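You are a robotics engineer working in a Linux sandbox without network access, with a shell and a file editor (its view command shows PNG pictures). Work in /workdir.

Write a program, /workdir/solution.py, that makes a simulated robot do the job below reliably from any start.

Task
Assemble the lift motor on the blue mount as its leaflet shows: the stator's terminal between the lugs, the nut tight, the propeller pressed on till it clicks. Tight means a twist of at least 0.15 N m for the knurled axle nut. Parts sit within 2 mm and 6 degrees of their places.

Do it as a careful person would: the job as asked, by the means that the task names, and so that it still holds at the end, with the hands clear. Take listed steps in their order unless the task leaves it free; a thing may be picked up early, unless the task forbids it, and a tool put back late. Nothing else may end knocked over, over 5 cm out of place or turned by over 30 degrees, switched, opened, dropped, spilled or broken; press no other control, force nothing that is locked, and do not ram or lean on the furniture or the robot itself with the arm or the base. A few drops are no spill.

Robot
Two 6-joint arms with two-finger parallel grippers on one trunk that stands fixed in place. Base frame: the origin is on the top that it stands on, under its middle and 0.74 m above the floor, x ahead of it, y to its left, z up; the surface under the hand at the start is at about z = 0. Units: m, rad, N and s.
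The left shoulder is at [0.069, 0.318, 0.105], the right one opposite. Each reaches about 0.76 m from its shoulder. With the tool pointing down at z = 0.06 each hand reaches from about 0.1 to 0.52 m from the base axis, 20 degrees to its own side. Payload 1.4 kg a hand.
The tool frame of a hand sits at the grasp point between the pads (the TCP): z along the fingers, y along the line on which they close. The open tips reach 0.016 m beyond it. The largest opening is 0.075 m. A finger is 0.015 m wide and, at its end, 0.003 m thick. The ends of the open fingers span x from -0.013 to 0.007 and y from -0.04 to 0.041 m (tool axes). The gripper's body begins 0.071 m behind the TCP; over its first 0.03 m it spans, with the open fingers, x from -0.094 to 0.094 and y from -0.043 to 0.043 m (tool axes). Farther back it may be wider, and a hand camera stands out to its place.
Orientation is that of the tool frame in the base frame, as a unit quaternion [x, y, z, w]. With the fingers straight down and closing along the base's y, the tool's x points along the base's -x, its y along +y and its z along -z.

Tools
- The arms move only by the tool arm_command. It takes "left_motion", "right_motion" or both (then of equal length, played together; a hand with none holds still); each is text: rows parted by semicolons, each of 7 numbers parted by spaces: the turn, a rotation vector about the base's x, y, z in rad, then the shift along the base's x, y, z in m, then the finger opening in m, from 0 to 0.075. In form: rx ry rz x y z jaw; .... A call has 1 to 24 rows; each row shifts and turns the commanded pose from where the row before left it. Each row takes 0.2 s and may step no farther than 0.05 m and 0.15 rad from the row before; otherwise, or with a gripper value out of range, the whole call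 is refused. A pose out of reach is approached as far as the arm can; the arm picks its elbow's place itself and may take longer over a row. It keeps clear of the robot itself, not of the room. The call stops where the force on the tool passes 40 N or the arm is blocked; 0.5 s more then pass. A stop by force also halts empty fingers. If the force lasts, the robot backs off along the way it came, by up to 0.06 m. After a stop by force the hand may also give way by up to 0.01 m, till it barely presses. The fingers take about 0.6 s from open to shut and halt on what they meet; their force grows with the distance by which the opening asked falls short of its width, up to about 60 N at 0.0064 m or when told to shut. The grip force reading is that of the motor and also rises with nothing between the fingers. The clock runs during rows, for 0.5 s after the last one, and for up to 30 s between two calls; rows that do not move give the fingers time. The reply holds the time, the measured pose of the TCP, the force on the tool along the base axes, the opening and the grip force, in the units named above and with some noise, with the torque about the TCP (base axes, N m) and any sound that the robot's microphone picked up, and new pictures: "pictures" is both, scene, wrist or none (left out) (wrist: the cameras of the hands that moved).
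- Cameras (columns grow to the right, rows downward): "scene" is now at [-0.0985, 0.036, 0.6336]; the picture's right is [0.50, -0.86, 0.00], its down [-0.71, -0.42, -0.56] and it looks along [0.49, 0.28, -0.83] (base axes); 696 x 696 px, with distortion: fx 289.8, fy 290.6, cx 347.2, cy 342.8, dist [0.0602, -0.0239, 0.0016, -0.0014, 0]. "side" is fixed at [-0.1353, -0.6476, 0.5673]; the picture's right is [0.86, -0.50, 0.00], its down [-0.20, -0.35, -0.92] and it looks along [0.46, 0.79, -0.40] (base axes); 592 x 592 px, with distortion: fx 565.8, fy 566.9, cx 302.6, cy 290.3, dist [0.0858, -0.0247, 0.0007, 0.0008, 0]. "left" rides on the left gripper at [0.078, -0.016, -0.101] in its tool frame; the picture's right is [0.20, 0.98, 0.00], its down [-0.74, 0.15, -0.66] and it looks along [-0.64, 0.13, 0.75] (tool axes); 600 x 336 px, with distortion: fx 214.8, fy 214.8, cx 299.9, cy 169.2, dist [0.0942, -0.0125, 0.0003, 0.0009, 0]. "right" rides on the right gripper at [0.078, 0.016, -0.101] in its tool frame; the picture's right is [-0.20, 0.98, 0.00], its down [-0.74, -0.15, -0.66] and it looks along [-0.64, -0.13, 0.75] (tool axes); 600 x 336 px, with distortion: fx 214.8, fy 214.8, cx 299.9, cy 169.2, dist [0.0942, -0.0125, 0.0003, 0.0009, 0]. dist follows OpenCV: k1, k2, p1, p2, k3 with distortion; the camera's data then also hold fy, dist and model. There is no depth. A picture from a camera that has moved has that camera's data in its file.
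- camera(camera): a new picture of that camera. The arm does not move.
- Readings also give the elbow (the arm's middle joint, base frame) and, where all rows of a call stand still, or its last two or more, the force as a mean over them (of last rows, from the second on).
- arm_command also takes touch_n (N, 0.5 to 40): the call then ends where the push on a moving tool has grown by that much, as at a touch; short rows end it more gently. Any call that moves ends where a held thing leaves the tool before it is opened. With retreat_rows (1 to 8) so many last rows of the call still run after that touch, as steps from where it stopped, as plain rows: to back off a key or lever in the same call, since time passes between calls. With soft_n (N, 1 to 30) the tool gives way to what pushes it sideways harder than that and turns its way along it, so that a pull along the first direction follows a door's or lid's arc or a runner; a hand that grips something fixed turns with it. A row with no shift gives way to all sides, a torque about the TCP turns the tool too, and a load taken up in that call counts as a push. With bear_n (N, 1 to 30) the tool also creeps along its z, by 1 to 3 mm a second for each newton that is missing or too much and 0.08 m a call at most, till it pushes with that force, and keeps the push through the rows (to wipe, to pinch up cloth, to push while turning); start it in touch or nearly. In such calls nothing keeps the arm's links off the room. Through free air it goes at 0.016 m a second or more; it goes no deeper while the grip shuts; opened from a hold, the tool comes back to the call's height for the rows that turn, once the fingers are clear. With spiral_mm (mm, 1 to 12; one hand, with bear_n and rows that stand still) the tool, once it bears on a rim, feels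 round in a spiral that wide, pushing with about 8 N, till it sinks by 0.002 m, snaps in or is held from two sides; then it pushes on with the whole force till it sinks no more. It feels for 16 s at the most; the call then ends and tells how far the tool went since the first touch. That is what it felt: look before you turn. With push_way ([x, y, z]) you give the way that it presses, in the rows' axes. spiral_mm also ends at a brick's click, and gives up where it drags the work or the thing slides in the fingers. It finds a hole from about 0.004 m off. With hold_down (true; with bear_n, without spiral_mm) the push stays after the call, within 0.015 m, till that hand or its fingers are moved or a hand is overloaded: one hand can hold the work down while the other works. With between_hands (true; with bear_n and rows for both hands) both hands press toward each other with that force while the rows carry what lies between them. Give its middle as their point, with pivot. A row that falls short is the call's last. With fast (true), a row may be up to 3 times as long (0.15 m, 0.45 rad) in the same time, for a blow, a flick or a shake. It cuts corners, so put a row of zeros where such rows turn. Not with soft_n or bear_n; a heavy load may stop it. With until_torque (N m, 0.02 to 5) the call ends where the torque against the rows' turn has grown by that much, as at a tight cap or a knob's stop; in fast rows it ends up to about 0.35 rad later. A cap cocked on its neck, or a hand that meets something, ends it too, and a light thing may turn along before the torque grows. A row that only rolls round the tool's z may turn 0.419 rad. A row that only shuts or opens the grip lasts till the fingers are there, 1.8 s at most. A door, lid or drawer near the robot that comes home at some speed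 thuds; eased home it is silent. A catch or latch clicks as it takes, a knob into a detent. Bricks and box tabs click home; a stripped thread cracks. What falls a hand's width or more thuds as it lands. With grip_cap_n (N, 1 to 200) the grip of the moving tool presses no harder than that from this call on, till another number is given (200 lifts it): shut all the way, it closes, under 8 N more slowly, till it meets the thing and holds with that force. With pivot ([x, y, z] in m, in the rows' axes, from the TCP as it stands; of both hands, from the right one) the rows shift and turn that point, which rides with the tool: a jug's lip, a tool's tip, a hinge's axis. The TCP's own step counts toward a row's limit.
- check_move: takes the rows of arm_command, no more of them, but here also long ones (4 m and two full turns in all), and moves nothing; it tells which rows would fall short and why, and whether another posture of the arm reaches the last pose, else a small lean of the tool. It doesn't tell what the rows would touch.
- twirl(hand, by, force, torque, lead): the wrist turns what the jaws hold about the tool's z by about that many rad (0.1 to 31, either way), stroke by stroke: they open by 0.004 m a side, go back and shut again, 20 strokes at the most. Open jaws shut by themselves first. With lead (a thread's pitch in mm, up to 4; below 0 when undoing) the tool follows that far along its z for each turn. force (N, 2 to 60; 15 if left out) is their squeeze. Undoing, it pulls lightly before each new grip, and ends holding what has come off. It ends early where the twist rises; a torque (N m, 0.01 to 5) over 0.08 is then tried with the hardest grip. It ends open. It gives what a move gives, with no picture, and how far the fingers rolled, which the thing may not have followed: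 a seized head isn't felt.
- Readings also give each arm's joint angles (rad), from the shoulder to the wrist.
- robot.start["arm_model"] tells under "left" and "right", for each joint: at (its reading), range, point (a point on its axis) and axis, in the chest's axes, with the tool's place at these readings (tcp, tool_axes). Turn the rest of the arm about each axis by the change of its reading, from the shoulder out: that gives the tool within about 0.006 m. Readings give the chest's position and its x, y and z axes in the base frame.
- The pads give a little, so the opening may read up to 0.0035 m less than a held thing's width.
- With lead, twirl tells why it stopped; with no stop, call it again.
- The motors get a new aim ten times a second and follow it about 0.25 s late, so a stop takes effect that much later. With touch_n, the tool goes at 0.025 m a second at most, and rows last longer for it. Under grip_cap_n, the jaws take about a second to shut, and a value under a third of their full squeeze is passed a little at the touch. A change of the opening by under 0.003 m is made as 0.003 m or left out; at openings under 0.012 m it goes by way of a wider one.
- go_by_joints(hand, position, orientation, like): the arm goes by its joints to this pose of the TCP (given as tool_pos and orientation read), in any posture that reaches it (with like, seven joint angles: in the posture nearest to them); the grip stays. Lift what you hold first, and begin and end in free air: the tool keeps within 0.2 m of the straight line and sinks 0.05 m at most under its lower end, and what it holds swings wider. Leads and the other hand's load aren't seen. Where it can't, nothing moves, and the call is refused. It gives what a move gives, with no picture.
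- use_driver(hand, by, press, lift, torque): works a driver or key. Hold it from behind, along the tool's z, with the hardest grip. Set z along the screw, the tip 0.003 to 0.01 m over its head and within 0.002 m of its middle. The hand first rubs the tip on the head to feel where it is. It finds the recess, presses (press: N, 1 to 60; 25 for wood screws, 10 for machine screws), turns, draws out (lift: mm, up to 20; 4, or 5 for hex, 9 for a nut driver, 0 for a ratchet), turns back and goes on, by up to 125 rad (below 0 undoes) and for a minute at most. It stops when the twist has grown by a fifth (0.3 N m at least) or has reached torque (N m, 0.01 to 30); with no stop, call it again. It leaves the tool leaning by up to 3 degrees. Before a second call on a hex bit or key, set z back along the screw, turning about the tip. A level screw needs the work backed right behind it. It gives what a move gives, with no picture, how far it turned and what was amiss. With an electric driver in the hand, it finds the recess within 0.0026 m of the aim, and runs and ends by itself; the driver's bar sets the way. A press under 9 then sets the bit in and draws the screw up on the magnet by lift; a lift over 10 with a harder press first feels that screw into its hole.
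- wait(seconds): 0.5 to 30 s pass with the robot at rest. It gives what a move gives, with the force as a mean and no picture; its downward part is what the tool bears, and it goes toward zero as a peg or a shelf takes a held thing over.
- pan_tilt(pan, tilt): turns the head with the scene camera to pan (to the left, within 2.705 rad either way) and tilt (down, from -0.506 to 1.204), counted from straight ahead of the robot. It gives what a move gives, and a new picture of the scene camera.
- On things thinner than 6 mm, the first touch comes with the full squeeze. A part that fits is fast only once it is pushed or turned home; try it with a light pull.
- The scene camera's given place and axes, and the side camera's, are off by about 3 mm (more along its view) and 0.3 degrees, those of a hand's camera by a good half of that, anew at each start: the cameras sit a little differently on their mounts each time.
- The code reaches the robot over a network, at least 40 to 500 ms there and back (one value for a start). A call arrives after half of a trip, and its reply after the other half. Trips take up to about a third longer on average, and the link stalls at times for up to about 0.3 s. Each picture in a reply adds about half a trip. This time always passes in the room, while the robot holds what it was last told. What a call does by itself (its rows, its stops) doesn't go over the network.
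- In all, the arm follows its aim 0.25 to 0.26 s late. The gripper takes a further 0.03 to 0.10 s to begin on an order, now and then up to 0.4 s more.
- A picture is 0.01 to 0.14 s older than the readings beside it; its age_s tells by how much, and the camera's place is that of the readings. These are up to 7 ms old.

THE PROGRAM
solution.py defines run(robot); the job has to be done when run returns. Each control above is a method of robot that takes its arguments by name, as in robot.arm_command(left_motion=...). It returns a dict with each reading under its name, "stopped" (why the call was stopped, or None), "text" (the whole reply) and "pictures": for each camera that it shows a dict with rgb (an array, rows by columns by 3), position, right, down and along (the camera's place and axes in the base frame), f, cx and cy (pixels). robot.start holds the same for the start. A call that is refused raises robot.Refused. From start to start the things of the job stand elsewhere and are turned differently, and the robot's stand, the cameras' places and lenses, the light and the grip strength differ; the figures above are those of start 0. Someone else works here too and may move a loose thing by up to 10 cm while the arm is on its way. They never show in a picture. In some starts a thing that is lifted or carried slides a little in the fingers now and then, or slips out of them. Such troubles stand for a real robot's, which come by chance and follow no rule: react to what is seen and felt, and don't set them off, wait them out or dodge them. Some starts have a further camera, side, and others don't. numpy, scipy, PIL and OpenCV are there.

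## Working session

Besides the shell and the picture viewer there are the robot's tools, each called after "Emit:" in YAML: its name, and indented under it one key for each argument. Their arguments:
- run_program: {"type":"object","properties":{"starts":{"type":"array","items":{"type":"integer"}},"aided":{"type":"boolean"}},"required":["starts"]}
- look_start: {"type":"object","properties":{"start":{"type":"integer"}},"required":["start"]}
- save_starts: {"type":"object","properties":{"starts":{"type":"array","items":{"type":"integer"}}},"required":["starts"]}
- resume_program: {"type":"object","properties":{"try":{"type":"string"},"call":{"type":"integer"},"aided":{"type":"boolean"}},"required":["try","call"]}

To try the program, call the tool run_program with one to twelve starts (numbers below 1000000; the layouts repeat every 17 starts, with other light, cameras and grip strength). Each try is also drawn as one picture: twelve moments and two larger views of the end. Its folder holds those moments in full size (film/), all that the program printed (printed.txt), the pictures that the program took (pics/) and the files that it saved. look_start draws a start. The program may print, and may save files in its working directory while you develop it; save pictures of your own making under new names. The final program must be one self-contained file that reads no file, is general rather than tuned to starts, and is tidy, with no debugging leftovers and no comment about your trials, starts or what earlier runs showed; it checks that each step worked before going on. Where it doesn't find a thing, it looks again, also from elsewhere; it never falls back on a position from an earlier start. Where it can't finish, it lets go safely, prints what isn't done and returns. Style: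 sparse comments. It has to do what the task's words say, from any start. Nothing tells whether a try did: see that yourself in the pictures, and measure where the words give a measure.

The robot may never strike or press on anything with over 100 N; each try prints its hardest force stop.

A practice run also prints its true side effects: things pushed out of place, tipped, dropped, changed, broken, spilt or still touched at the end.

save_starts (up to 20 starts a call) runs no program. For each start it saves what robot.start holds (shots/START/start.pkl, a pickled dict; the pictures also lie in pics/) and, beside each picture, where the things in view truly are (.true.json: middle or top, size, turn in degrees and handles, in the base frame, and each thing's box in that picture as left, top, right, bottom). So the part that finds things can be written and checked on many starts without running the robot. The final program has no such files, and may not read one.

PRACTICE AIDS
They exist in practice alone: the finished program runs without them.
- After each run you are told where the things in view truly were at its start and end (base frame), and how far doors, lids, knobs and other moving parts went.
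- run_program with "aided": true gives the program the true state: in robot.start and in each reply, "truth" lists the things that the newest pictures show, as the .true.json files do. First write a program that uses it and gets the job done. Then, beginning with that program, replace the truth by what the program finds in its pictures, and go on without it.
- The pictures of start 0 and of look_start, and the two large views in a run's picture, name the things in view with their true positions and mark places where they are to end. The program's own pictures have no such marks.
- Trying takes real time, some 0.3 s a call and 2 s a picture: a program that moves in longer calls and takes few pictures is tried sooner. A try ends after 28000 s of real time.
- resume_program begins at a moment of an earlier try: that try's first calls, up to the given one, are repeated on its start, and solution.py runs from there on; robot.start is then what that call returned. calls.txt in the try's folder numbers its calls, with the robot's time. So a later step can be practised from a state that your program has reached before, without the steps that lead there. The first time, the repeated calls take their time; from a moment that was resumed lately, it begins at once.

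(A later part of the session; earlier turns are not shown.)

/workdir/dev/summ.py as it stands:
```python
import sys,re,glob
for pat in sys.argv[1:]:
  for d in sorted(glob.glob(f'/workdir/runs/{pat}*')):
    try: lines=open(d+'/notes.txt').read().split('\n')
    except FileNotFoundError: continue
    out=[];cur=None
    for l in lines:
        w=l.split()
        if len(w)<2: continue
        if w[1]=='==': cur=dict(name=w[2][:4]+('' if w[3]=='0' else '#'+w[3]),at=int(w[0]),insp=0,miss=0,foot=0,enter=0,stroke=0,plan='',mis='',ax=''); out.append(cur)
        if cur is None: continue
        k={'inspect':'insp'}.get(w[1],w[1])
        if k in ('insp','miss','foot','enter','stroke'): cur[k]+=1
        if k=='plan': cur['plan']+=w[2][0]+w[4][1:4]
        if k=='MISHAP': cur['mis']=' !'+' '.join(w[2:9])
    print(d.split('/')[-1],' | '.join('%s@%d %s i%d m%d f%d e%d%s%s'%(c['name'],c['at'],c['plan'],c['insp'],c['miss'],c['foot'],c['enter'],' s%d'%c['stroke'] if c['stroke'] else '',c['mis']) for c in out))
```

Emit:
run_program:
  starts: [85,86,87,88,94,96,101,90,92,98,89,91]
  aided: true

```text
start 85: the program ran to its end; ended at 702 s after 420 calls; force stops 1, the hardest at 40 N; side effects: none; picture: runs/031_start85/film.png
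truly, at the start (base frame, m): ball bearing middle [0.211, 0.18, 0.022], turned 98.0 degrees; ball bearing middle [0.27, 0.188, 0.022], turned 98.0 degrees; brass bearing spacer middle [0.218, 0.126, 0.023], turned 98.0 degrees; copper-wound stator middle [0.3, 0.125, 0.019], turned 79.0 degrees; rotor bell middle [0.188, 0.401, 0.014], turned 139.0 degrees; knurled axle nut middle [0.396, 0.115, 0.018], turned 98.0 degrees; spinner propeller middle [0.303, 0.545, 0.02], turned -76.0 degrees; quadcopter hub plate middle [0.325, -0.37, 0.024], turned -90.0 degrees; quadcopter leaflet middle [0.596, -0.37, 0.133], turned -90.0 degrees; white motor arm middle [0.38, -0.07, 0.039], turned 90.0 degrees; arm board middle [0.347, -0.07, 0.009], turned -90.0 degrees; top plate middle [0.462, -0.07, 0.023], turned 0.0 degrees; red motor arm middle [0.324, -0.07, 0.039], turned 90.0 degrees; white motor arm middle [0.268, -0.07, 0.039], turned 90.0 degrees; red motor arm middle [0.212, -0.07, 0.039], turned 90.0 degrees; flight controller middle [0.412, -0.615, 0.016], turned -90.0 degrees
truly, at the end (base frame, m): ball bearing middle [0.317, 0.35, 0.055], turned 151.0 degrees; ball bearing middle [0.317, 0.35, 0.038], turned 150.0 degrees; brass bearing spacer middle [0.317, 0.35, 0.047], turned 160.0 degrees; copper-wound stator middle [0.309, 0.35, 0.041], turned -90.0 degrees; rotor bell middle [0.317, 0.35, 0.051], turned 65.0 degrees; spinner propeller middle [0.317, 0.35, 0.079], turned -91.0 degrees; quadcopter hub plate middle [0.325, -0.37, 0.024], turned -90.0 degrees; quadcopter leaflet middle [0.596, -0.37, 0.133], turned -90.0 degrees; clip-in battery middle [0.472, -0.612, 0.021], turned -90.0 degrees; green push-on propeller middle [0.307, -0.675, 0.022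], turned 0.0 degrees; orange push-on propeller middle [0.357, -0.675, 0.022], turned 0.0 degrees; green push-on propeller middle [0.257, -0.675, 0.022], turned 0.0 degrees; propeller board middle [0.347, -0.675, 0.014], turned -90.0 degrees; orange push-on propeller middle [0.207, -0.675, 0.022], turned 0.0 degrees; arm board middle [0.347, -0.07, 0.009], turned -90.0 degrees; red motor arm middle [0.324, -0.07, 0.039], turned 90.0 degrees
The lift motor is assembled.
calls 419 clock [698.9] ["   ! 58 arm_command ['stopped in row 3 (left hand): the force on the tool passed its limit"]

start 86: the program ran to its end; ended at 777 s after 406 calls; force stops 0; side effects: none; picture: runs/031_start86/film.png
truly, at the start (base frame, m): ball bearing middle [0.235, -0.082, 0.022], turned 69.0 degrees; ball bearing middle [0.292, -0.103, 0.022], turned 69.0 degrees; brass bearing spacer middle [0.216, -0.134, 0.023], turned 69.0 degrees; copper-wound stator middle [0.28, -0.181, 0.019], turned -111.0 degrees; rotor bell middle [0.434, -0.067, 0.014], turned -126.0 degrees; knurled axle nut middle [0.363, -0.202, 0.018], turned -50.0 degrees; spinner propeller middle [0.348, 0.217, 0.02], turned 49.0 degrees; red motor arm middle [0.374, -0.37, 0.039], turned 90.0 degrees; white motor arm middle [0.43, -0.37, 0.039], turned 90.0 degrees; white motor arm middle [0.318, -0.37, 0.039], turned 90.0 degrees; arm board middle [0.397, -0.37, 0.009], turned -90.0 degrees; top plate middle [0.512, -0.37, 0.023], turned 0.0 degrees; red motor arm middle [0.262, -0.37, 0.039], turned 90.0 degrees; motor parts board middle [0.304, -0.156, 0.012], turned -111.0 degrees; lift motor leaflet middle [0.612, 0.005, 0.133], turned -92.0 degrees; quadcopter hub plate middle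 [0.375, -0.67, 0.024], turned -90.0 degrees
truly, at the end (base frame, m): ball bearing middle [0.367, 0.05, 0.055], turned 65.0 degrees; ball bearing middle [0.367, 0.05, 0.038], turned 77.0 degrees; brass bearing spacer middle [0.367, 0.05, 0.047], turned 73.0 degrees; copper-wound stator middle [0.359, 0.05, 0.041], turned -90.0 degrees; rotor bell middle [0.366, 0.051, 0.051], turned -167.0 degrees; knurled axle nut middle [0.367, 0.05, 0.069], turned -19.0 degrees; spinner propeller middle [0.366, 0.051, 0.079], turned 88.0 degrees; white motor arm middle [0.318, -0.37, 0.039], turned 90.0 degrees; red motor arm middle [0.262, -0.37, 0.039], turned 90.0 degrees; red motor arm middle [0.374, -0.37, 0.039], turned 90.0 degrees; arm board middle [0.397, -0.37, 0.009], turned -90.0 degrees; white motor arm middle [0.43, -0.37, 0.039], turned 90.0 degrees; top plate middle [0.512, -0.37, 0.023], turned 0.0 degrees; motor parts board middle [0.304, -0.156, 0.012], turned -111.0 degrees; quadcopter hub plate middle [0.375, -0.67, 0.024], turned -90.0 degrees; red signal plug middle [-0.088, 0.311, 0.007], turned 0.0 degrees
The lift motor is assembled.
calls 405 clock [771.7] []

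start 87: the program ran to its end; ended at 662 s after 434 calls; force stops 0; side effects: none; picture: runs/031_start87/film.png
truly, at the start (base frame, m): ball bearing middle [0.206, 0.204, 0.022], turned 62.0 degrees; ball bearing middle [0.259, 0.176, 0.022], turned 62.0 degrees; brass bearing spacer middle [0.181, 0.156, 0.023], turned 62.0 degrees; copper-wound stator middle [0.248, 0.108, 0.019], turned 60.0 degrees; rotor bell middle [0.113, 0.04, 0.014], turned -107.0 degrees; knurled axle nut middle [0.352, 0.089, 0.018], turned -149.0 degrees; spinner propeller middle [0.318, 0.389, 0.02], turned 54.0 degrees; lift motor leaflet middle [0.579, 0.343, 0.133], turned -88.0 degrees; quadcopter hub plate middle [0.325, -0.42, 0.024], turned -90.0 degrees; white motor arm middle [0.38, -0.12, 0.039], turned 90.0 degrees; arm board middle [0.347, -0.12, 0.009], turned -90.0 degrees; top plate middle [0.462, -0.12, 0.023], turned 0.0 degrees; red motor arm middle [0.324, -0.12, 0.039], turned 90.0 degrees; quadcopter leaflet middle [0.596, -0.42, 0.133], turned -90.0 degrees; white motor arm middle [0.268, -0.12, 0.039], turned 90.0 degrees; motor parts board middle [0.265, 0.123, 0.012], turned -118.0 degrees
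truly, at the end (base frame, m): ball bearing middle [0.317, 0.3, 0.055], turned 128.0 degrees; ball bearing middle [0.317, 0.3, 0.038], turned 81.0 degrees; brass bearing spacer middle [0.317, 0.3, 0.047], turned 113.0 degrees; copper-wound stator middle [0.309, 0.3, 0.041], turned -90.0 degrees; rotor bell middle [0.316, 0.3, 0.051], turned -29.0 degrees; knurled axle nut middle [0.317, 0.3, 0.069], turned -64.0 degrees; spinner propeller middle [0.316, 0.3, 0.079], turned 90.0 degrees; quadcopter hub plate middle [0.325, -0.42, 0.024], turned -90.0 degrees; quadcopter leaflet middle [0.596, -0.42, 0.133], turned -90.0 degrees; arm board middle [0.347, -0.12, 0.009], turned -90.0 degrees; red motor arm middle [0.324, -0.12, 0.039], turned 90.0 degrees; white motor arm middle [0.268, -0.12, 0.039], turned 90.0 degrees; white motor arm middle [0.38, -0.12, 0.039], turned 90.0 degrees; red motor arm middle [0.212, -0.12, 0.039], turned 90.0 degrees; top plate middle [0.462, -0.12, 0.023], turned 0.0 degrees; green push-on propeller middle [0.307, -0.725, 0.022], turned 0.0 degrees
The lift motor is assembled.
calls 433 clock [658.7] ["   ! 127 arm_command ['stopped in row 5 (left hand): the held thing left the tool; the com", '127 MISHAP it slipped out of the fingers']

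start 88: the program ran to its end; ended at 717 s after 428 calls; force stops 0; side effects: none; picture: runs/031_start88/film.png
truly, at the start (base frame, m): ball bearing middle [0.307, -0.085, 0.022], turned 93.0 degrees; ball bearing middle [0.367, -0.083, 0.022], turned 93.0 degrees; brass bearing spacer middle [0.31, -0.14, 0.023], turned 93.0 degrees; copper-wound stator middle [0.388, -0.159, 0.019], turned -87.0 degrees; rotor bell middle [0.194, -0.111, 0.014], turned -178.0 degrees; knurled axle nut middle [0.486, -0.167, 0.018], turned 93.0 degrees; spinner propeller middle [0.241, 0.139, 0.02], turned -66.0 degrees; red motor arm middle [0.374, -0.37, 0.039], turned 90.0 degrees; white motor arm middle [0.43, -0.37, 0.039], turned 90.0 degrees; white motor arm middle [0.318, -0.37, 0.039], turned 90.0 degrees; arm board middle [0.397, -0.37, 0.009], turned -90.0 degrees; top plate middle [0.512, -0.37, 0.023], turned 0.0 degrees; red motor arm middle [0.262, -0.37, 0.039], turned 90.0 degrees; motor parts board middle [0.399, -0.126, 0.012], turned -87.0 degrees; lift motor leaflet middle [0.64, 0.013, 0.133], turned -91.0 degrees; quadcopter hub plate middle [0.375, -0.67, 0.024], turned -90.0 degrees
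truly, at the end (base frame, m): ball bearing middle [0.367, 0.05, 0.055], turned 98.0 degrees; ball bearing middle [0.367, 0.05, 0.038], turned 107.0 degrees; brass bearing spacer middle [0.367, 0.05, 0.047], turned 112.0 degrees; copper-wound stator middle [0.359, 0.05, 0.041], turned -89.0 degrees; rotor bell middle [0.367, 0.051, 0.051], turned 176.0 degrees; knurled axle nut middle [0.367, 0.05, 0.069], turned 59.0 degrees; spinner propeller middle [0.367, 0.051, 0.079], turned -92.0 degrees; white motor arm middle [0.318, -0.37, 0.039], turned 90.0 degrees; red motor arm middle [0.262, -0.37, 0.039], turned 90.0 degrees; red motor arm middle [0.374, -0.37, 0.039], turned 90.0 degrees; arm board middle [0.397, -0.37, 0.009], turned -90.0 degrees; white motor arm middle [0.43, -0.37, 0.039], turned 90.0 degrees; top plate middle [0.512, -0.37, 0.023], turned 0.0 degrees; quadcopter hub plate middle [0.375, -0.67, 0.024], turned -90.0 degrees; motor parts board middle [0.399, -0.126, 0.012], turned -87.0 degrees; red signal plug middle [-0.088, 0.311, 0.007], turned 0.0 degrees
The lift motor is assembled.
calls 426 clock [710.8] []

start 94: the program ran to its end; ended at 1217 s after 664 calls; force stops 1, the hardest at 43 N; side effects: lift leaflet is still touched; picture: runs/031_start94/film.png
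truly, at the start (base frame, m): ball bearing middle [0.123, 0.118, 0.022], turned 98.0 degrees; ball bearing middle [0.183, 0.126, 0.022], turned 98.0 degrees; brass bearing spacer middle [0.13, 0.064, 0.023], turned 98.0 degrees; copper-wound stator middle [0.21, 0.052, 0.019], turned -82.0 degrees; rotor bell middle [0.14, -0.012, 0.02], turned -81.0 degrees; knurled axle nut middle [0.308, 0.052, 0.018], turned 98.0 degrees; spinner propeller middle [0.282, 0.323, 0.021], turned -74.0 degrees; lift motor leaflet middle [0.544, 0.234, 0.133], turned -90.0 degrees; top plate middle [0.412, -0.17, 0.023], turned 0.0 degrees; white motor arm middle [0.33, -0.17, 0.039], turned 90.0 degrees; arm board middle [0.297, -0.17, 0.009], turned -90.0 degrees; red motor arm middle [0.274, -0.17, 0.039], turned 90.0 degrees; quadcopter leaflet middle [0.546, -0.47, 0.133], turned -90.0 degrees; white motor arm middle [0.218, -0.17, 0.039], turned 90.0 degrees; quadcopter hub plate middle [0.275, -0.47, 0.024], turned -90.0 degrees; red motor arm middle [0.162, -0.17, 0.039], turned 90.0 degrees
truly, at the end (base frame, m): ball bearing middle [0.123, 0.118, 0.022], turned 98.0 degrees; ball bearing middle [0.267, 0.25, 0.039], turned 144.0 degrees; brass bearing spacer middle [0.24, 0.251, 0.037], turned 46.0 degrees; copper-wound stator middle [0.223, 0.516, 0.011], turned 138.0 degrees; rotor bell middle [0.14, -0.012, 0.02], turned -81.0 degrees; knurled axle nut middle [0.308, 0.052, 0.018], turned 98.0 degrees; spinner propeller middle [0.283, 0.32, 0.021], turned -54.0 degrees; quadcopter hub plate middle [0.275, -0.47, 0.024], turned -90.0 degrees; white motor arm middle [0.328, -0.182, 0.039], turned 87.0 degrees; quadcopter leaflet middle [0.546, -0.48, 0.133],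 turned -89.0 degrees; arm board middle [0.295, -0.179, 0.009], turned -93.0 degrees; red motor arm middle [0.272, -0.179, 0.039], turned 87.0 degrees; top plate middle [0.411, -0.182, 0.023], turned -2.0 degrees; white motor arm middle [0.217, -0.175, 0.039], turned 87.0 degrees; lift motor leaflet middle [0.426, 0.666, 0.147], turned -150.0 degrees; red motor arm middle [0.161, -0.172, 0.039], turned 87.0 degrees
Not done: spacer, bearing, stator, bell, nut, propeller (spacer: something held up the left arm).
calls 663 clock [1214.0] ["118 MISHAP it isn't in sight", "163 MISHAP it isn't in sight", "   ! 280 arm_command ['stopped in row 10 (left hand): the held thing left the tool; the co", "302 MISHAP it isn't in sight", "352 MISHAP it isn't in sight", "   ! 412 arm_command ['stopped in row 10 (left hand): the held thing left the tool; the co", "430 MISHAP the fingers didn't close on it", "   ! 486 arm_command ['the left forearm leant on something, up to 20 N', 'stopped in row 5", '486 MISHAP something held up the left arm', "   ! 487 arm_command ['the left forearm leant on something, up to 5 N']", "   ! 513 arm_command ['the left forearm leant on something, up to 9 N']", "516 MISHAP the fingers didn't close on it"]

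start 96: the program ran to its end; ended at 745 s after 399 calls; force stops 0; side effects: none; picture: runs/031_start96/film.png
truly, at the start (base frame, m): ball bearing middle [0.199, 0.206, 0.022], turned 95.0 degrees; ball bearing middle [0.259, 0.211, 0.022], turned 95.0 degrees; brass bearing spacer middle [0.204, 0.151, 0.023], turned 95.0 degrees; copper-wound stator middle [0.282, 0.136, 0.019], turned -85.0 degrees; rotor bell middle [0.185, 0.086, 0.021], turned -152.0 degrees; knurled axle nut middle [0.38, 0.154, 0.018], turned -167.0 degrees; spinner propeller middle [0.26, 0.468, 0.02], turned 131.0 degrees; lift motor leaflet middle [0.542, 0.33, 0.133], turned -92.0 degrees; quadcopter leaflet middle [0.546, -0.37, 0.133], turned -90.0 degrees; quadcopter hub plate middle [0.275, -0.37, 0.024], turned -90.0 degrees; motor parts board middle [0.293, 0.169, 0.012], turned -85.0 degrees; top plate middle [0.412, -0.07, 0.023], turned 0.0 degrees; white motor arm middle [0.33, -0.07, 0.039], turned 90.0 degrees; arm board middle [0.297, -0.07, 0.009], turned -90.0 degrees; red motor arm middle [0.274, -0.07, 0.039], turned 90.0 degrees; white motor arm middle [0.218, -0.07, 0.039], turned 90.0 degrees
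truly, at the end (base frame, m): ball bearing middle [0.267, 0.35, 0.055], turned -170.0 degrees; ball bearing middle [0.267, 0.35, 0.038], turned 132.0 degrees; brass bearing spacer middle [0.267, 0.35, 0.047], turned 169.0 degrees; copper-wound stator middle [0.259, 0.35, 0.041], turned -90.0 degrees; rotor bell middle [0.266, 0.35, 0.051], turned -42.0 degrees; knurled axle nut middle [0.267, 0.35, 0.069], turned -45.0 degrees; spinner propeller middle [0.266, 0.35, 0.079], turned 90.0 degrees; quadcopter hub plate middle [0.275, -0.37, 0.024], turned -90.0 degrees; quadcopter leaflet middle [0.546, -0.37, 0.133], turned -90.0 degrees; flight controller middle [0.362, -0.615, 0.016], turned -90.0 degrees; clip-in battery middle [0.422, -0.612, 0.021], turned -90.0 degrees; orange push-on propeller middle [0.307, -0.675, 0.022], turned 0.0 degrees; green push-on propeller middle [0.257, -0.675, 0.022], turned 0.0 degrees; gold thumb nut middle [0.362, -0.677, 0.019], turned 90.0 degrees; propeller board middle [0.297, -0.675, 0.014], turned -90.0 degrees; nose camera middle [0.427, -0.671, 0.023], turned -90.0 degrees
The lift motor is assembled.
calls 398 clock [741.1] []

start 101: the program ran to its end; ended at 624 s after 402 calls; force stops 1, the hardest at 40 N; side effects: none; picture: runs/031_start101/film.png
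truly, at the start (base frame, m): ball bearing middle [0.165, 0.244, 0.022], turned 85.0 degrees; ball bearing middle [0.225, 0.239, 0.022], turned 85.0 degrees; brass bearing spacer middle [0.161, 0.189, 0.023], turned 85.0 degrees; copper-wound stator middle [0.236, 0.161, 0.019], turned -95.0 degrees; rotor bell middle [0.338, 0.398, 0.018], turned -59.0 degrees; knurled axle nut middle [0.332, 0.14, 0.018], turned 85.0 degrees; spinner propeller middle [0.22, 0.511, 0.02], turned -98.0 degrees; quadcopter leaflet middle [0.546, -0.32, 0.133], turned -90.0 degrees; lift motor leaflet middle [0.539, 0.375, 0.133], turned -90.0 degrees; quadcopter hub plate middle [0.275, -0.32, 0.024], turned -90.0 degrees; motor parts board middle [0.251, 0.192, 0.012], turned -95.0 degrees; clip-in battery middle [0.422, -0.562, 0.021], turned -90.0 degrees; flight controller middle [0.362, -0.565, 0.016], turned -90.0 degrees; top plate middle [0.412, -0.02, 0.023], turned 0.0 degrees; white motor arm middle [0.33, -0.02, 0.039], turned 90.0 degrees; arm board middle [0.297, -0.02, 0.009], turned -90.0 degrees
truly, at the end (base frame, m): ball bearing middle [0.267, 0.4, 0.055], turned 70.0 degrees; ball bearing middle [0.267, 0.4, 0.038], turned 89.0 degrees; brass bearing spacer middle [0.267, 0.4, 0.047], turned 114.0 degrees; copper-wound stator middle [0.259, 0.4, 0.041], turned -91.0 degrees; rotor bell middle [0.266, 0.4, 0.051], turned -28.0 degrees; knurled axle nut middle [0.267, 0.4, 0.069], turned -160.0 degrees; spinner propeller middle [0.266, 0.4, 0.079], turned -90.0 degrees; quadcopter hub plate middle [0.275, -0.32, 0.024], turned -90.0 degrees; flight controller middle [0.362, -0.565, 0.016], turned -90.0 degrees; clip-in battery middle [0.422, -0.562, 0.021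], turned -90.0 degrees; quadcopter leaflet middle [0.546, -0.32, 0.133], turned -90.0 degrees; orange push-on propeller middle [0.307, -0.625, 0.022], turned 0.0 degrees; green push-on propeller middle [0.257, -0.625, 0.022], turned 0.0 degrees; gold thumb nut middle [0.362, -0.627, 0.019], turned 90.0 degrees; propeller board middle [0.297, -0.625, 0.014], turned -90.0 degrees; green push-on propeller middle [0.207, -0.625, 0.022], turned 0.0 degrees
The lift motor is assembled.
calls 400 clock [621.0] ["   ! 66 arm_command ['stopped in row 3 (left hand): the force on the tool passed its limit"]

start 90: the program ran to its end; ended at 958 s after 482 calls; force stops 0; side effects: none; picture: runs/031_start90/film.png
truly, at the start (base frame, m): ball bearing middle [0.13, 0.178, 0.022], turned 75.0 degrees; ball bearing middle [0.188, 0.163, 0.022], turned 75.0 degrees; brass bearing spacer middle [0.116, 0.125, 0.023], turned 75.0 degrees; copper-wound stator middle [0.174, 0.083, 0.019], turned 160.0 degrees; rotor bell middle [0.322, 0.175, 0.019], turned 40.0 degrees; knurled axle nut middle [0.301, 0.056, 0.018], turned -24.0 degrees; spinner propeller middle [0.269, 0.403, 0.02], turned -119.0 degrees; lift motor leaflet middle [0.527, 0.217, 0.133], turned -91.0 degrees; quadcopter leaflet middle [0.546, -0.42, 0.133], turned -90.0 degrees; top plate middle [0.412, -0.12, 0.023], turned 0.0 degrees; quadcopter hub plate middle [0.275, -0.42, 0.024], turned -90.0 degrees; white motor arm middle [0.33, -0.12, 0.039], turned 90.0 degrees; arm board middle [0.297, -0.12, 0.009], turned -90.0 degrees; red motor arm middle [0.274, -0.12, 0.039], turned 90.0 degrees; white motor arm middle [0.218, -0.12, 0.039], turned 90.0 degrees; motor parts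 board middle [0.205, 0.111, 0.012], turned -105.0 degrees
truly, at the end (base frame, m): ball bearing middle [0.267, 0.3, 0.055], turned 74.0 degrees; ball bearing middle [0.267, 0.3, 0.038], turned 121.0 degrees; brass bearing spacer middle [0.267, 0.3, 0.047], turned -179.0 degrees; copper-wound stator middle [0.259, 0.3, 0.041], turned -90.0 degrees; rotor bell middle [0.266, 0.3, 0.051], turned 133.0 degrees; knurled axle nut middle [0.267, 0.3, 0.069], turned 12.0 degrees; spinner propeller middle [0.266, 0.3, 0.079], turned -90.0 degrees; quadcopter hub plate middle [0.275, -0.42, 0.024], turned -90.0 degrees; quadcopter leaflet middle [0.546, -0.42, 0.133], turned -90.0 degrees; arm board middle [0.297, -0.12, 0.009], turned -90.0 degrees; flight controller middle [0.362, -0.665, 0.016], turned -90.0 degrees; white motor arm middle [0.33, -0.12, 0.039], turned 90.0 degrees; red motor arm middle [0.274, -0.12, 0.039], turned 90.0 degrees; clip-in battery middle [0.422, -0.662, 0.021], turned -90.0 degrees; white motor arm middle [0.218, -0.12, 0.039], turned 90.0 degrees; top plate middle [0.412, -0.12, 0.023], turned 0.0 degrees
The lift motor is assembled.
calls 481 clock [954.1] ["189 MISHAP it isn't where it was", "262 MISHAP it doesn't go onto the axle"]

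start 92: the program ran to its end; ended at 657 s after 430 calls; force stops 0; side effects: none; picture: runs/031_start92/film.png
truly, at the start (base frame, m): ball bearing middle [0.192, 0.167, 0.022], turned 85.0 degrees; ball bearing middle [0.252, 0.162, 0.022], turned 85.0 degrees; brass bearing spacer middle [0.188, 0.112, 0.023], turned 85.0 degrees; copper-wound stator middle [0.263, 0.084, 0.019], turned -95.0 degrees; rotor bell middle [0.324, 0.237, 0.018], turned 147.0 degrees; knurled axle nut middle [0.375, 0.052, 0.018], turned 105.0 degrees; spinner propeller middle [0.225, 0.443, 0.02], turned -6.0 degrees; lift motor leaflet middle [0.565, 0.244, 0.133], turned -98.0 degrees; quadcopter hub plate middle [0.325, -0.42, 0.024], turned -90.0 degrees; white motor arm middle [0.38, -0.12, 0.039], turned 90.0 degrees; arm board middle [0.347, -0.12, 0.009], turned -90.0 degrees; top plate middle [0.462, -0.12, 0.023], turned 0.0 degrees; red motor arm middle [0.324, -0.12, 0.039], turned 90.0 degrees; quadcopter leaflet middle [0.596, -0.42, 0.133], turned -90.0 degrees; white motor arm middle [0.268, -0.12, 0.039], turned 90.0 degrees; motor parts board middle [0.278, 0.115, 0.012], turned -95.0 degrees
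truly, at the end (base frame, m): ball bearing middle [0.317, 0.3, 0.055], turned 148.0 degrees; ball bearing middle [0.317, 0.3, 0.038], turned 122.0 degrees; brass bearing spacer middle [0.317, 0.3, 0.047], turned 141.0 degrees; copper-wound stator middle [0.309, 0.3, 0.041], turned -90.0 degrees; rotor bell middle [0.316, 0.3, 0.051], turned -115.0 degrees; knurled axle nut middle [0.317, 0.3, 0.069], turned -161.0 degrees; spinner propeller middle [0.316, 0.3, 0.079], turned -92.0 degrees; quadcopter hub plate middle [0.325, -0.42, 0.024], turned -90.0 degrees; quadcopter leaflet middle [0.596, -0.42, 0.133], turned -90.0 degrees; arm board middle [0.347, -0.12, 0.009], turned -90.0 degrees; red motor arm middle [0.324, -0.12, 0.039], turned 90.0 degrees; white motor arm middle [0.268, -0.12, 0.039], turned 90.0 degrees; white motor arm middle [0.38, -0.12, 0.039], turned 90.0 degrees; flight controller middle [0.412, -0.665, 0.016], turned -90.0 degrees; red motor arm middle [0.212, -0.12, 0.039], turned 90.0 degrees; top plate middle [0.462, -0.12, 0.023], turned 0.0 degrees
The lift motor is assembled.
calls 429 clock [653.1] []

start 98: the program ran to its end; ended at 749 s after 415 calls; force stops 0; side effects: none; picture: runs/031_start98/film.png
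truly, at the start (base frame, m): ball bearing middle [0.273, -0.097, 0.022], turned 72.0 degrees; ball bearing middle [0.33, -0.115, 0.022], turned 72.0 degrees; brass bearing spacer middle [0.256, -0.15, 0.023], turned 72.0 degrees; copper-wound stator middle [0.354, -0.213, 0.019], turned 151.0 degrees; rotor bell middle [0.101, -0.148, 0.014], turned 122.0 degrees; knurled axle nut middle [0.412, -0.236, 0.018], turned 72.0 degrees; spinner propeller middle [0.263, 0.176, 0.02], turned 82.0 degrees; white motor arm middle [0.38, -0.42, 0.039], turned 90.0 degrees; red motor arm middle [0.324, -0.42, 0.039], turned 90.0 degrees; top plate middle [0.462, -0.42, 0.023], turned 0.0 degrees; motor parts board middle [0.345, -0.167, 0.012], turned -108.0 degrees; arm board middle [0.347, -0.42, 0.009], turned -90.0 degrees; white motor arm middle [0.268, -0.42, 0.039], turned 90.0 degrees; red motor arm middle [0.212, -0.42, 0.039], turned 90.0 degrees; lift motor leaflet middle [0.596, 0.0, 0.133], turned -90.0 degrees; quadcopter hub plate middle [0.325, -0.72, 0.024], turned -90.0 degrees
truly, at the end (base frame, m): ball bearing middle [0.317, 0.0, 0.055], turned 79.0 degrees; ball bearing middle [0.317, 0.0, 0.038], turned 91.0 degrees; brass bearing spacer middle [0.317, 0.0, 0.047], turned 78.0 degrees; copper-wound stator middle [0.309, 0.0, 0.041], turned -90.0 degrees; rotor bell middle [0.317, 0.0, 0.051], turned 143.0 degrees; knurled axle nut middle [0.317, 0.0, 0.069], turned 15.0 degrees; spinner propeller middle [0.317, 0.0, 0.079], turned 87.0 degrees; red motor arm middle [0.324, -0.42, 0.039], turned 90.0 degrees; white motor arm middle [0.268, -0.42, 0.039], turned 90.0 degrees; white motor arm middle [0.38, -0.42, 0.039], turned 90.0 degrees;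 red motor arm middle [0.212, -0.42, 0.039], turned 90.0 degrees; arm board middle [0.347, -0.42, 0.009], turned -90.0 degrees; top plate middle [0.462, -0.42, 0.023], turned 0.0 degrees; motor parts board middle [0.345, -0.167, 0.012], turned -108.0 degrees; quadcopter hub plate middle [0.325, -0.72, 0.024], turned -90.0 degrees; quadcopter leaflet middle [0.596, -0.72, 0.133], turned -90.0 degrees
The lift motor is assembled.
calls 413 clock [742.8] []

start 89: the program ran to its end; ended at 821 s after 463 calls; force stops 0; side effects: none; picture: runs/031_start89/film.png
truly, at the start (base frame, m): ball bearing middle [0.259, -0.103, 0.022], turned 95.0 degrees; ball bearing middle [0.318, -0.097, 0.022], turned 95.0 degrees; brass bearing spacer middle [0.264, -0.158, 0.023], turned 95.0 degrees; copper-wound stator middle [0.359, -0.187, 0.019], turned 96.0 degrees; rotor bell middle [0.493, -0.141, 0.019], turned -3.0 degrees; knurled axle nut middle [0.42, -0.163, 0.018], turned 6.0 degrees; spinner propeller middle [0.427, 0.141, 0.02], turned -151.0 degrees; red motor arm middle [0.374, -0.37, 0.039], turned 90.0 degrees; white motor arm middle [0.43, -0.37, 0.039], turned 90.0 degrees; white motor arm middle [0.318, -0.37, 0.039], turned 90.0 degrees; arm board middle [0.397, -0.37, 0.009], turned -90.0 degrees; top plate middle [0.512, -0.37, 0.023], turned 0.0 degrees; red motor arm middle [0.262, -0.37, 0.039], turned 90.0 degrees; motor parts board middle [0.352, -0.139, 0.012], turned -85.0 degrees; lift motor leaflet middle [0.64, 0.038, 0.133], turned -90.0 degrees; quadcopter hub plate middle [0.375, -0.67, 0.024], turned -90.0 degrees
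truly, at the end (base frame, m): ball bearing middle [0.367, 0.05, 0.038], turned 94.0 degrees; ball bearing middle [0.367, 0.05, 0.055], turned 107.0 degrees; brass bearing spacer middle [0.367, 0.05, 0.047], turned 113.0 degrees; copper-wound stator middle [0.359, 0.049, 0.041], turned -90.0 degrees; rotor bell middle [0.366, 0.05, 0.051], turned 47.0 degrees; knurled axle nut middle [0.367, 0.05, 0.069], turned 88.0 degrees; spinner propeller middle [0.366, 0.05, 0.079], turned -92.0 degrees; white motor arm middle [0.318, -0.37, 0.039], turned 90.0 degrees; red motor arm middle [0.262, -0.37, 0.039], turned 90.0 degrees; red motor arm middle [0.374, -0.37, 0.039], turned 90.0 degrees; arm board middle [0.397, -0.37, 0.009], turned -90.0 degrees; white motor arm middle [0.43, -0.37, 0.039], turned 90.0 degrees; top plate middle [0.512, -0.37, 0.023], turned 0.0 degrees; motor parts board middle [0.353, -0.14, 0.012], turned -85.0 degrees; quadcopter hub plate middle [0.375, -0.67, 0.024], turned -90.0 degrees; red signal plug middle [-0.088, 0.311, 0.007], turned 0.0 degrees
The lift motor is assembled.
calls 461 clock [814.5] ["227 MISHAP it isn't where it was"]

start 91: the program ran to its end; ended at 665 s after 402 calls; force stops 0; side effects: none; picture: runs/031_start91/film.png
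truly, at the start (base frame, m): ball bearing middle [0.307, -0.091, 0.022], turned 84.0 degrees; ball bearing middle [0.367, -0.098, 0.022], turned 84.0 degrees; brass bearing spacer middle [0.302, -0.146, 0.023], turned 84.0 degrees; copper-wound stator middle [0.376, -0.176, 0.019], turned -96.0 degrees; rotor bell middle [0.263, -0.204, 0.02], turned 118.0 degrees; knurled axle nut middle [0.472, -0.199, 0.018], turned 84.0 degrees; spinner propeller middle [0.337, 0.224, 0.02], turned -55.0 degrees; red motor arm middle [0.374, -0.37, 0.039], turned 90.0 degrees; white motor arm middle [0.43, -0.37, 0.039], turned 90.0 degrees; white motor arm middle [0.318, -0.37, 0.039], turned 90.0 degrees; arm board middle [0.397, -0.37, 0.009], turned -90.0 degrees; top plate middle [0.512, -0.37, 0.023], turned 0.0 degrees; red motor arm middle [0.262, -0.37, 0.039], turned 90.0 degrees; motor parts board middle [0.392, -0.146, 0.012], turned -96.0 degrees; lift motor leaflet middle [0.643, 0.025, 0.133], turned -89.0 degrees; quadcopter hub plate middle [0.375, -0.67, 0.024], turned -90.0 degrees
truly, at the end (base frame, m): ball bearing middle [0.367, 0.05, 0.055], turned 94.0 degrees; ball bearing middle [0.367, 0.05, 0.038], turned 89.0 degrees; brass bearing spacer middle [0.367, 0.05, 0.047], turned 114.0 degrees; copper-wound stator middle [0.359, 0.05, 0.041], turned -90.0 degrees; rotor bell middle [0.367, 0.051, 0.051], turned 162.0 degrees; knurled axle nut middle [0.367, 0.05, 0.069], turned 116.0 degrees; spinner propeller middle [0.367, 0.051, 0.079], turned -92.0 degrees; white motor arm middle [0.318, -0.37, 0.039], turned 90.0 degrees; red motor arm middle [0.262, -0.37, 0.039], turned 90.0 degrees; red motor arm middle [0.374, -0.37, 0.039], turned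 90.0 degrees; arm board middle [0.397, -0.37, 0.009], turned -90.0 degrees; white motor arm middle [0.43, -0.37, 0.039], turned 90.0 degrees; top plate middle [0.512, -0.37, 0.023], turned 0.0 degrees; motor parts board middle [0.392, -0.146, 0.012], turned -96.0 degrees; quadcopter hub plate middle [0.375, -0.67, 0.024], turned -90.0 degrees; red signal plug middle [-0.088, 0.311, 0.007], turned 0.0 degrees
The lift motor is assembled.
calls 401 clock [660.5] []
```

```bash
cd /workdir; python dev/summ.py 031; awk '$1>=40 && $1<=165 || $1=="!"' runs/031_start94/notes.txt | cut -c1-210 | head -120
```

```text
031_start101 bear@14 l.03 i1 m3 f4 e2 | spac@43 l.03 i1 m3 f13 e9 | bear@95 l.03 i1 m2 f3 e2 | stat@120 l.03 i1 m2 f9 e2 | bell@154 l.03 i1 m3 f5 e2 | nut@183 l.03 i1 m27 f7 e5 s19 | prop@361 l.03 i1 m2 f4 e2
031_start85 bear@10 l.03 i1 m3 f4 e2 | spac@39 l.03 i1 m2 f7 e5 | bear@74 l.03 i1 m3 f4 e2 | stat@103 l.03 i3 m2 f8 e2 | bell@140 l.03 i1 m3 f5 e2 | nut@187 l.03 i1 m32 f8 e4 s19 | prop@374 l.03 i1 m4 f5 e2
031_start86 bear@19 r.25 i1 m3 f4 e3 | spac@49 r.25 i1 m4 f9 e5 | bear@93 r.25 i1 m2 f4 e3 | stat@121 r.15 i1 m4 f7 e1 | bell@154 r.25 i1 m5 f6 e2 | nut@191 r.25 i1 m31 f7 e6 s18 | prop@374 l.15 i1 m3 f4 e3
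031_start87 bear@10 l.03 i1 m3 f6 e2 | spac@43 l.03 i1 m4 f7 e5 | bear@82 l.03 i1 m2 f5 e2 | stat@111 l.03 i3 m2 f0 e0 !it slipped out of the fingers | stat#1@127 l.03 i3 m2 f9 e2 | bell@182 l.03 i1 m2 f5 e2 | nut@209 l.03 i1 m30 f6 e5 s19 | prop@387 l.03 i1 m3 f7 e2
031_start88 bear@20 r.25 i1 m3 f10 e7 | spac@65 r.25 i1 m3 f9 e5 | bear@106 r.25 i1 m3 f10 e7 | stat@151 r.15 i1 m2 f6 e2 | bell@179 r.25 i1 m3 f6 e2 | nut@210 r.25 i1 m29 f8 e6 s19 | prop@397 l.15 i1 m2 f4 e3
031_start89 bear@21 r.25 i1 m2 f7 e6 | spac@57 r.25 i1 m3 f10 e9 | bear@103 r.25 i1 m3 f8 e7 | stat@144 r.25 i2 m2 f7 e2 | bell@180 r.35 i1 m3 f6 e3 | nut@215 r.25 i1 m0 f0 e0 !it isn't where it was | nut#1@227 r.25 i1 m33 f10 e8 s19 | prop@430 l.25 i1 m2 f4 e2
031_start90 bear@10 l.03 i1 m2 f4 e3 | spac@38 l.03 i1 m4 f12 e10 | bear@91 l.03 i1 m3 f5 e2 | stat@122 l.03 i1 m2 f6 e2 | bell@150 l.03 i1 m3 f5 e2 | nut@179 l.03 i1 m0 f0 e0 !it isn't where it was | nut#1@189 l.03 i1 m3 f20 e19 !it doesn't go onto the axle | nut#2@262 l.03 i1 m28 f7 e7 s18 | prop@453 l.03 i1 m2 f3 e2
031_start91 bear@19 r.25 i1 m4 f4 e3 | spac@51 r.25 i1 m2 f8 e4 | bear@87 r.25 i1 m2 f7 e3 | stat@121 r.15 i1 m2 f6 e2 | bell@151 r.25 i1 m2 f5 e3 | nut@180 r.25 i1 m28 f8 e4 s18 | prop@368 l.03 i1 m3 f5 e2
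031_start92 bear@14 l.03 i1 m2 f3 e3 | spac@40 l.03 i1 m3 f14 e9 | bear@94 l.03 i1 m2 f4 e3 | stat@122 l.03 i1 m2 f5 e2 | bell@148 l.03 i1 m2 f6 e3 | nut@178 l.03 i1 m37 f8 e5 s19 | prop@379 l.03 i1 m4 f3 e2
031_start94 bear@10 l.03 i1 m2 f4 e2 | spac@37 l.03 i10 m3 f8 e7 !it isn't in sight | spac#1@118  i16 m0 f0 e0 !it isn't in sight | spac#2@163  i0 m0 f0 e0 !it isn't in sight | spac#3@302  i0 m0 f0 e0 !it isn't in sight | spac#4@352  i0 m0 f0 e0 !the fingers didn't close on it | spac#5@430  i0 m0 f0 e0 !something held up the left arm | spac#6@486  i0 m0 f0 e0 !the fingers didn't close on it | spac#7@516  i0 m0 f0 e0 !the fingers didn't close on it | spac#8@605  i0 m0 f0 e0 !it isn't in sight | spac#9@661  i0 m0 f0 e0 !something held up the left arm
031_start96 bear@12 l.03 i1 m2 f4 e2 | spac@39 l.03 i1 m2 f11 e9 | bear@85 l.03 i1 m3 f6 e2 | stat@118 l.03 i1 m3 f6 e2 | bell@148 l.25 i1 m3 f8 e3 | nut@184 l.03 i1 m28 f7 e5 s19 | prop@362 l.03 i1 m4 f5 e2
031_start98 bear@19 r.03 i1 m3 f6 e2 | spac@52 r.03 i1 m4 f9 e7 | bear@97 r.03 i1 m3 f5 e3 | stat@129 r.03 i1 m2 f6 e3 | bell@160 r.03 i1 m2 f6 e2 | nut@190 r.03 i1 m32 f6 e5 s20 | prop@381 l.15 i1 m4 f4 e1
40 inspect 0.812 0.654 [126.2 60.3 25.2] None T(130 64 z18-28 t0 y98.0)
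40 plan left 0.120 0.030 0.000 0.000
43 measure 0.846 [126.4 63.7 27.6] [0.1 -0.0] None T(130 64 z18-28 t0 y98.0)
43  miss [0.3 3.9 3.9]
45 measure 0.962 [127.0 65.0 28.9] [0.1 -0.1] None T(130 64 z18-28 t0 y98.0)
45  miss [-0.1 1.6 1.9]
47 measure 0.808 [125.8 65.2 30.1] [-0.0 -0.1] None T(130 64 z18-28 t0 y98.0)
47  miss [-0.8 -0.8 2.0]
48 grip 0.013
49  held 0.833 [-0.1 0.5 6.0] [-27.5 -4.5] 0.769 [0.3 0.6 5.3] 
54  held 0.385 [-0.1 0.6 6.0] [-27.4 -4.5] 0.769 [-0.2 0.6 6.5] 
54  foot 121 [-1.2 1.9 86.0] [4.1 -6.0] T(265 252 z88-98 t1 y157.0)
55  held 0.333 [-0.1 0.6 6.0] [-27.4 -4.5] 0.769 [-0.2 0.6 6.6] 
55  foot 125 [-1.3 1.8 85.9] [3.0 -7.2] T(265 252 z88-98 t1 y157.0)
57  held 0.417 [-0.0 0.6 6.0] [-27.4 -4.5] 0.538 [-0.2 0.6 5.1] 
57  foot 121 [0.5 3.5 85.7] [-7.4 -15.9] T(267 254 z87-98 t1 y157.0)
58  enter [-1.4 4.4 0.5] [-1.4 -0.9 3.9]
59  enter [-1.6 4.1 0.4] [-2.2 0.0 8.2]
60  enter [-2.1 3.8 0.3] [-0.5 0.1 8.5]
61  held 0.750 [-0.0 0.6 6.0] [-27.4 -4.5] 0.692 [-0.1 0.7 6.4] 
61  foot 105 [-1.0 4.2 71.3] [115.9 -47.3] T(266 254 z73-84 t6 y157.0)
64  held 0.583 [-1.1 0.8 7.7] [-27.4 -4.4] 0.692 [-1.3 0.8 7.9] 
64  foot 119 [-0.0 0.8 77.9] [-1.6 -4.3] T(265 251 z81-92 t1 y158.0)
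66  held 0.667 [-1.1 0.8 7.7] [-27.4 -4.4] 0.692 [-1.2 0.9 7.8] 
66  foot 124 [3.0 -0.6 77.2] [-14.7 5.8] T(268 250 z81-91 t2 y158.0)
68  held 0.583 [-1.2 0.8 7.7] [-27.3 -4.5] 0.615 [-1.2 0.9 7.8] 
68  foot 117 [1.5 -0.5 77.3] [-6.6 2.2] T(266 250 z81-91 t2 y158.0)
69  enter [-0.8 -0.9 -3.2] [-1.8 0.3 -0.7]
70  enter [-1.1 -0.1 -4.5] [-2.5 0.0 4.8]
71  enter [-1.3 -0.0 -5.1] [-1.3 -0.2 7.4]
72  enter [-1.6 0.0 -4.9] [-1.8 1.0 8.3]
73  held 0.583 [-1.2 0.8 7.7] [-27.3 -4.6] 0.615 [-1.2 0.8 7.9] 
73  foot 100 [-0.7 0.1 65.9] [98.2 -21.8] T(265 250 z69-80 t5 y158.0)
74  lower [-0.6 0.2 64.0] [2.0 0.6 15.4]
75  lower [-0.4 0.5 63.2] [-0.4 0.2 22.2]
76  lower [-1.4 0.1 61.2] [-0.1 1.3 25.6]
80 axle 0.000 [0.0 0.0 52.0] None T(240 251 z27-46 t90 y46.0)
80 axle 0.000 [0.0 0.0 60.0] None T(240 251 z27-46 t90 y46.0)
80 axle 0.000 [-0.0 0.0 68.8] None T(240 251 z27-46 t90 y46.0)
82 axle 0.000 [0.0 0.0 52.0] None T(240 251 z27-46 t90 y46.0)
82 axle 0.000 [0.0 0.0 60.0] None T(240 251 z27-46 t90 y46.0)
82 axle 0.000 [0.0 0.0 70.0] None T(240 251 z27-46 t90 y46.0)
84 axle 0.000 [0.0 0.0 52.0] None T(240 251 z27-46 t90 y46.0)
84 axle 0.000 [0.0 0.0 60.0] None T(240 251 z27-46 t90 y46.0)
84 axle 0.000 [-0.0 0.0 70.2] None T(240 251 z27-46 t90 y46.0)
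86 axle 0.000 [0.0 0.0 52.0] None T(240 251 z27-46 t90 y46.0)
86 axle 0.000 [0.0 0.0 60.0] None T(240 251 z27-46 t90 y46.0)
86 axle 0.167 [-0.0 0.0 68.9] None T(240 251 z27-46 t90 y46.0)
88 inspect 0.544 0.692 [239.1 246.0 23.1] None T(240 251 z27-46 t90 y46.0)
109 inspect 0.551 0.381 [153.7 -81.8 26.3] None T(240 251 z27-46 t90 y46.0)
109 inspect 0.546 0.423 [177.2 50.8 24.7] None T(240 251 z27-46 t90 y46.0)
109 inspect 0.537 0.308 [309.4 -80.6 26.4] None T(240 251 z27-46 t90 y46.0)
116 inspect 0.638 0.231 [445.6 -105.4 25.1] None T(240 251 z27-46 t90 y46.0)
116 inspect 0.606 0.222 [375.6 -93.5 24.0] None T(240 251 z27-46 t90 y46.0)
116 inspect 0.569 0.154 [408.6 -98.2 24.2] None T(240 251 z27-46 t90 y46.0)
118 inspect 0.653 0.231 [394.7 -90.1 25.6] None T(240 251 z27-46 t90 y46.0)
118 inspect 0.634 0.269 [443.3 -104.6 25.4] None T(240 251 z27-46 t90 y46.0)
118 MISHAP it isn't in sight
118 == spacer 1
121 axle 0.000 [0.0 0.0 52.0] None T(240 251 z27-46 t90 y46.0)
121 axle 0.000 [0.0 0.0 60.0] None T(240 251 z27-46 t90 y46.0)
121 axle 0.050 [-0.0 -0.0 68.4] None T(240 251 z27-46 t90 y46.0)
123 axle 0.000 [0.0 0.0 52.0] None T(240 251 z27-46 t90 y46.0)
123 axle 0.000 [0.0 0.0 60.0] None T(240 251 z27-46 t90 y46.0)
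123 axle 0.000 [0.0 0.0 70.0] None T(240 251 z27-46 t90 y46.0)
125 axle 0.000 [0.0 0.0 52.0] None T(240 251 z27-46 t90 y46.0)
125 axle 0.000 [0.0 0.0 60.0] None T(240 251 z27-46 t90 y46.0)
125 axle 0.000 [0.0 0.0 70.0] None T(240 251 z27-46 t90 y46.0)
127 axle 0.000 [0.0 0.0 52.0] None T(240 251 z27-46 t90 y46.0)
127 axle 0.000 [0.0 0.0 60.0] None T(240 251 z27-46 t90 y46.0)
127 axle 0.100 [-0.0 0.0 69.2] None T(240 251 z27-46 t90 y46.0)
129 inspect 0.465 0.654 [240.1 257.8 23.4] None T(240 251 z27-46 t90 y46.0)
150 inspect 0.677 0.308 [131.8 -84.2 25.6] None T(240 251 z27-46 t90 y46.0)
150 inspect 0.616 0.316 [200.8 -83.8 26.0] None T(240 251 z27-46 t90 y46.0)
150 inspect 0.590 0.269 [130.8 -92.5 18.7] None T(240 251 z27-46 t90 y46.0)
152 inspect 0.590 0.577 [176.3 49.3 25.5] None T(240 251 z27-46 t90 y46.0)
152 inspect 0.558 0.115 [156.3 -88.0 24.3] None T(240 251 z27-46 t90 y46.0)
152 inspect 0.531 0.115 [227.9 -87.4 25.0] None T(240 251 z27-46 t90 y46.0)
159 inspect 0.579 0.269 [449.6 -100.6 24.9] None T(240 251 z27-46 t90 y46.0)
159 inspect 0.544 0.154 [417.0 -99.4 25.2] None T(240 251 z27-46 t90 y46.0)
159 inspect 0.528 0.083 [332.8 -95.7 24.7] None T(240 251 z27-46 t90 y46.0)
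161 inspect 0.650 0.269 [440.9 -112.4 25.9] None T(240 251 z27-46 t90 y46.0)
161 inspect 0.649 0.273 [382.5 -98.9 24.5] None T(240 251 z27-46 t90 y46.0)
161 inspect 0.580 0.192 [404.5 -99.3 23.6] None T(240 251 z27-46 t90 y46.0)
163 inspect 0.587 0.231 [447.9 -98.9 25.6] None T(240 251 z27-46 t90 y46.0)
163 inspect 0.558 0.154 [412.5 -97.6 25.1] None T(240 251 z27-46 t90 y46.0)
163 inspect 0.515 0.115 [241.2 -91.3 24.1] None T(240 251 z27-46 t90 y46.0)
163 MISHAP it isn't in sight
163 == spacer 2
   ! 280 arm_command ['stopped in row 10 (left hand): the held thing left the tool; the commanded pose is now the measured one']
   ! 412 arm_command ['stopped in row 10 (left hand): the held thing left the tool; the commanded pose is now the measured one']
   ! 486 arm_command ['the left forearm leant on something, up to 20 N', 'stopped in row 5 (left hand): the arm was blocked (forearm on something outside); the commanded pose is now the measured one']
   ! 487 arm_command ['the left forearm leant on something, up to 5 N']
   ! 513 arm_command ['the left forearm leant on something, up to 9 N']
   ! 663 arm_command ['the left forearm leant on something, up to 41 N', 'stopped in row 23 (left hand): the force on the tool passed its limit at 43 N (the readings are from after the stop); the commanded pose
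```

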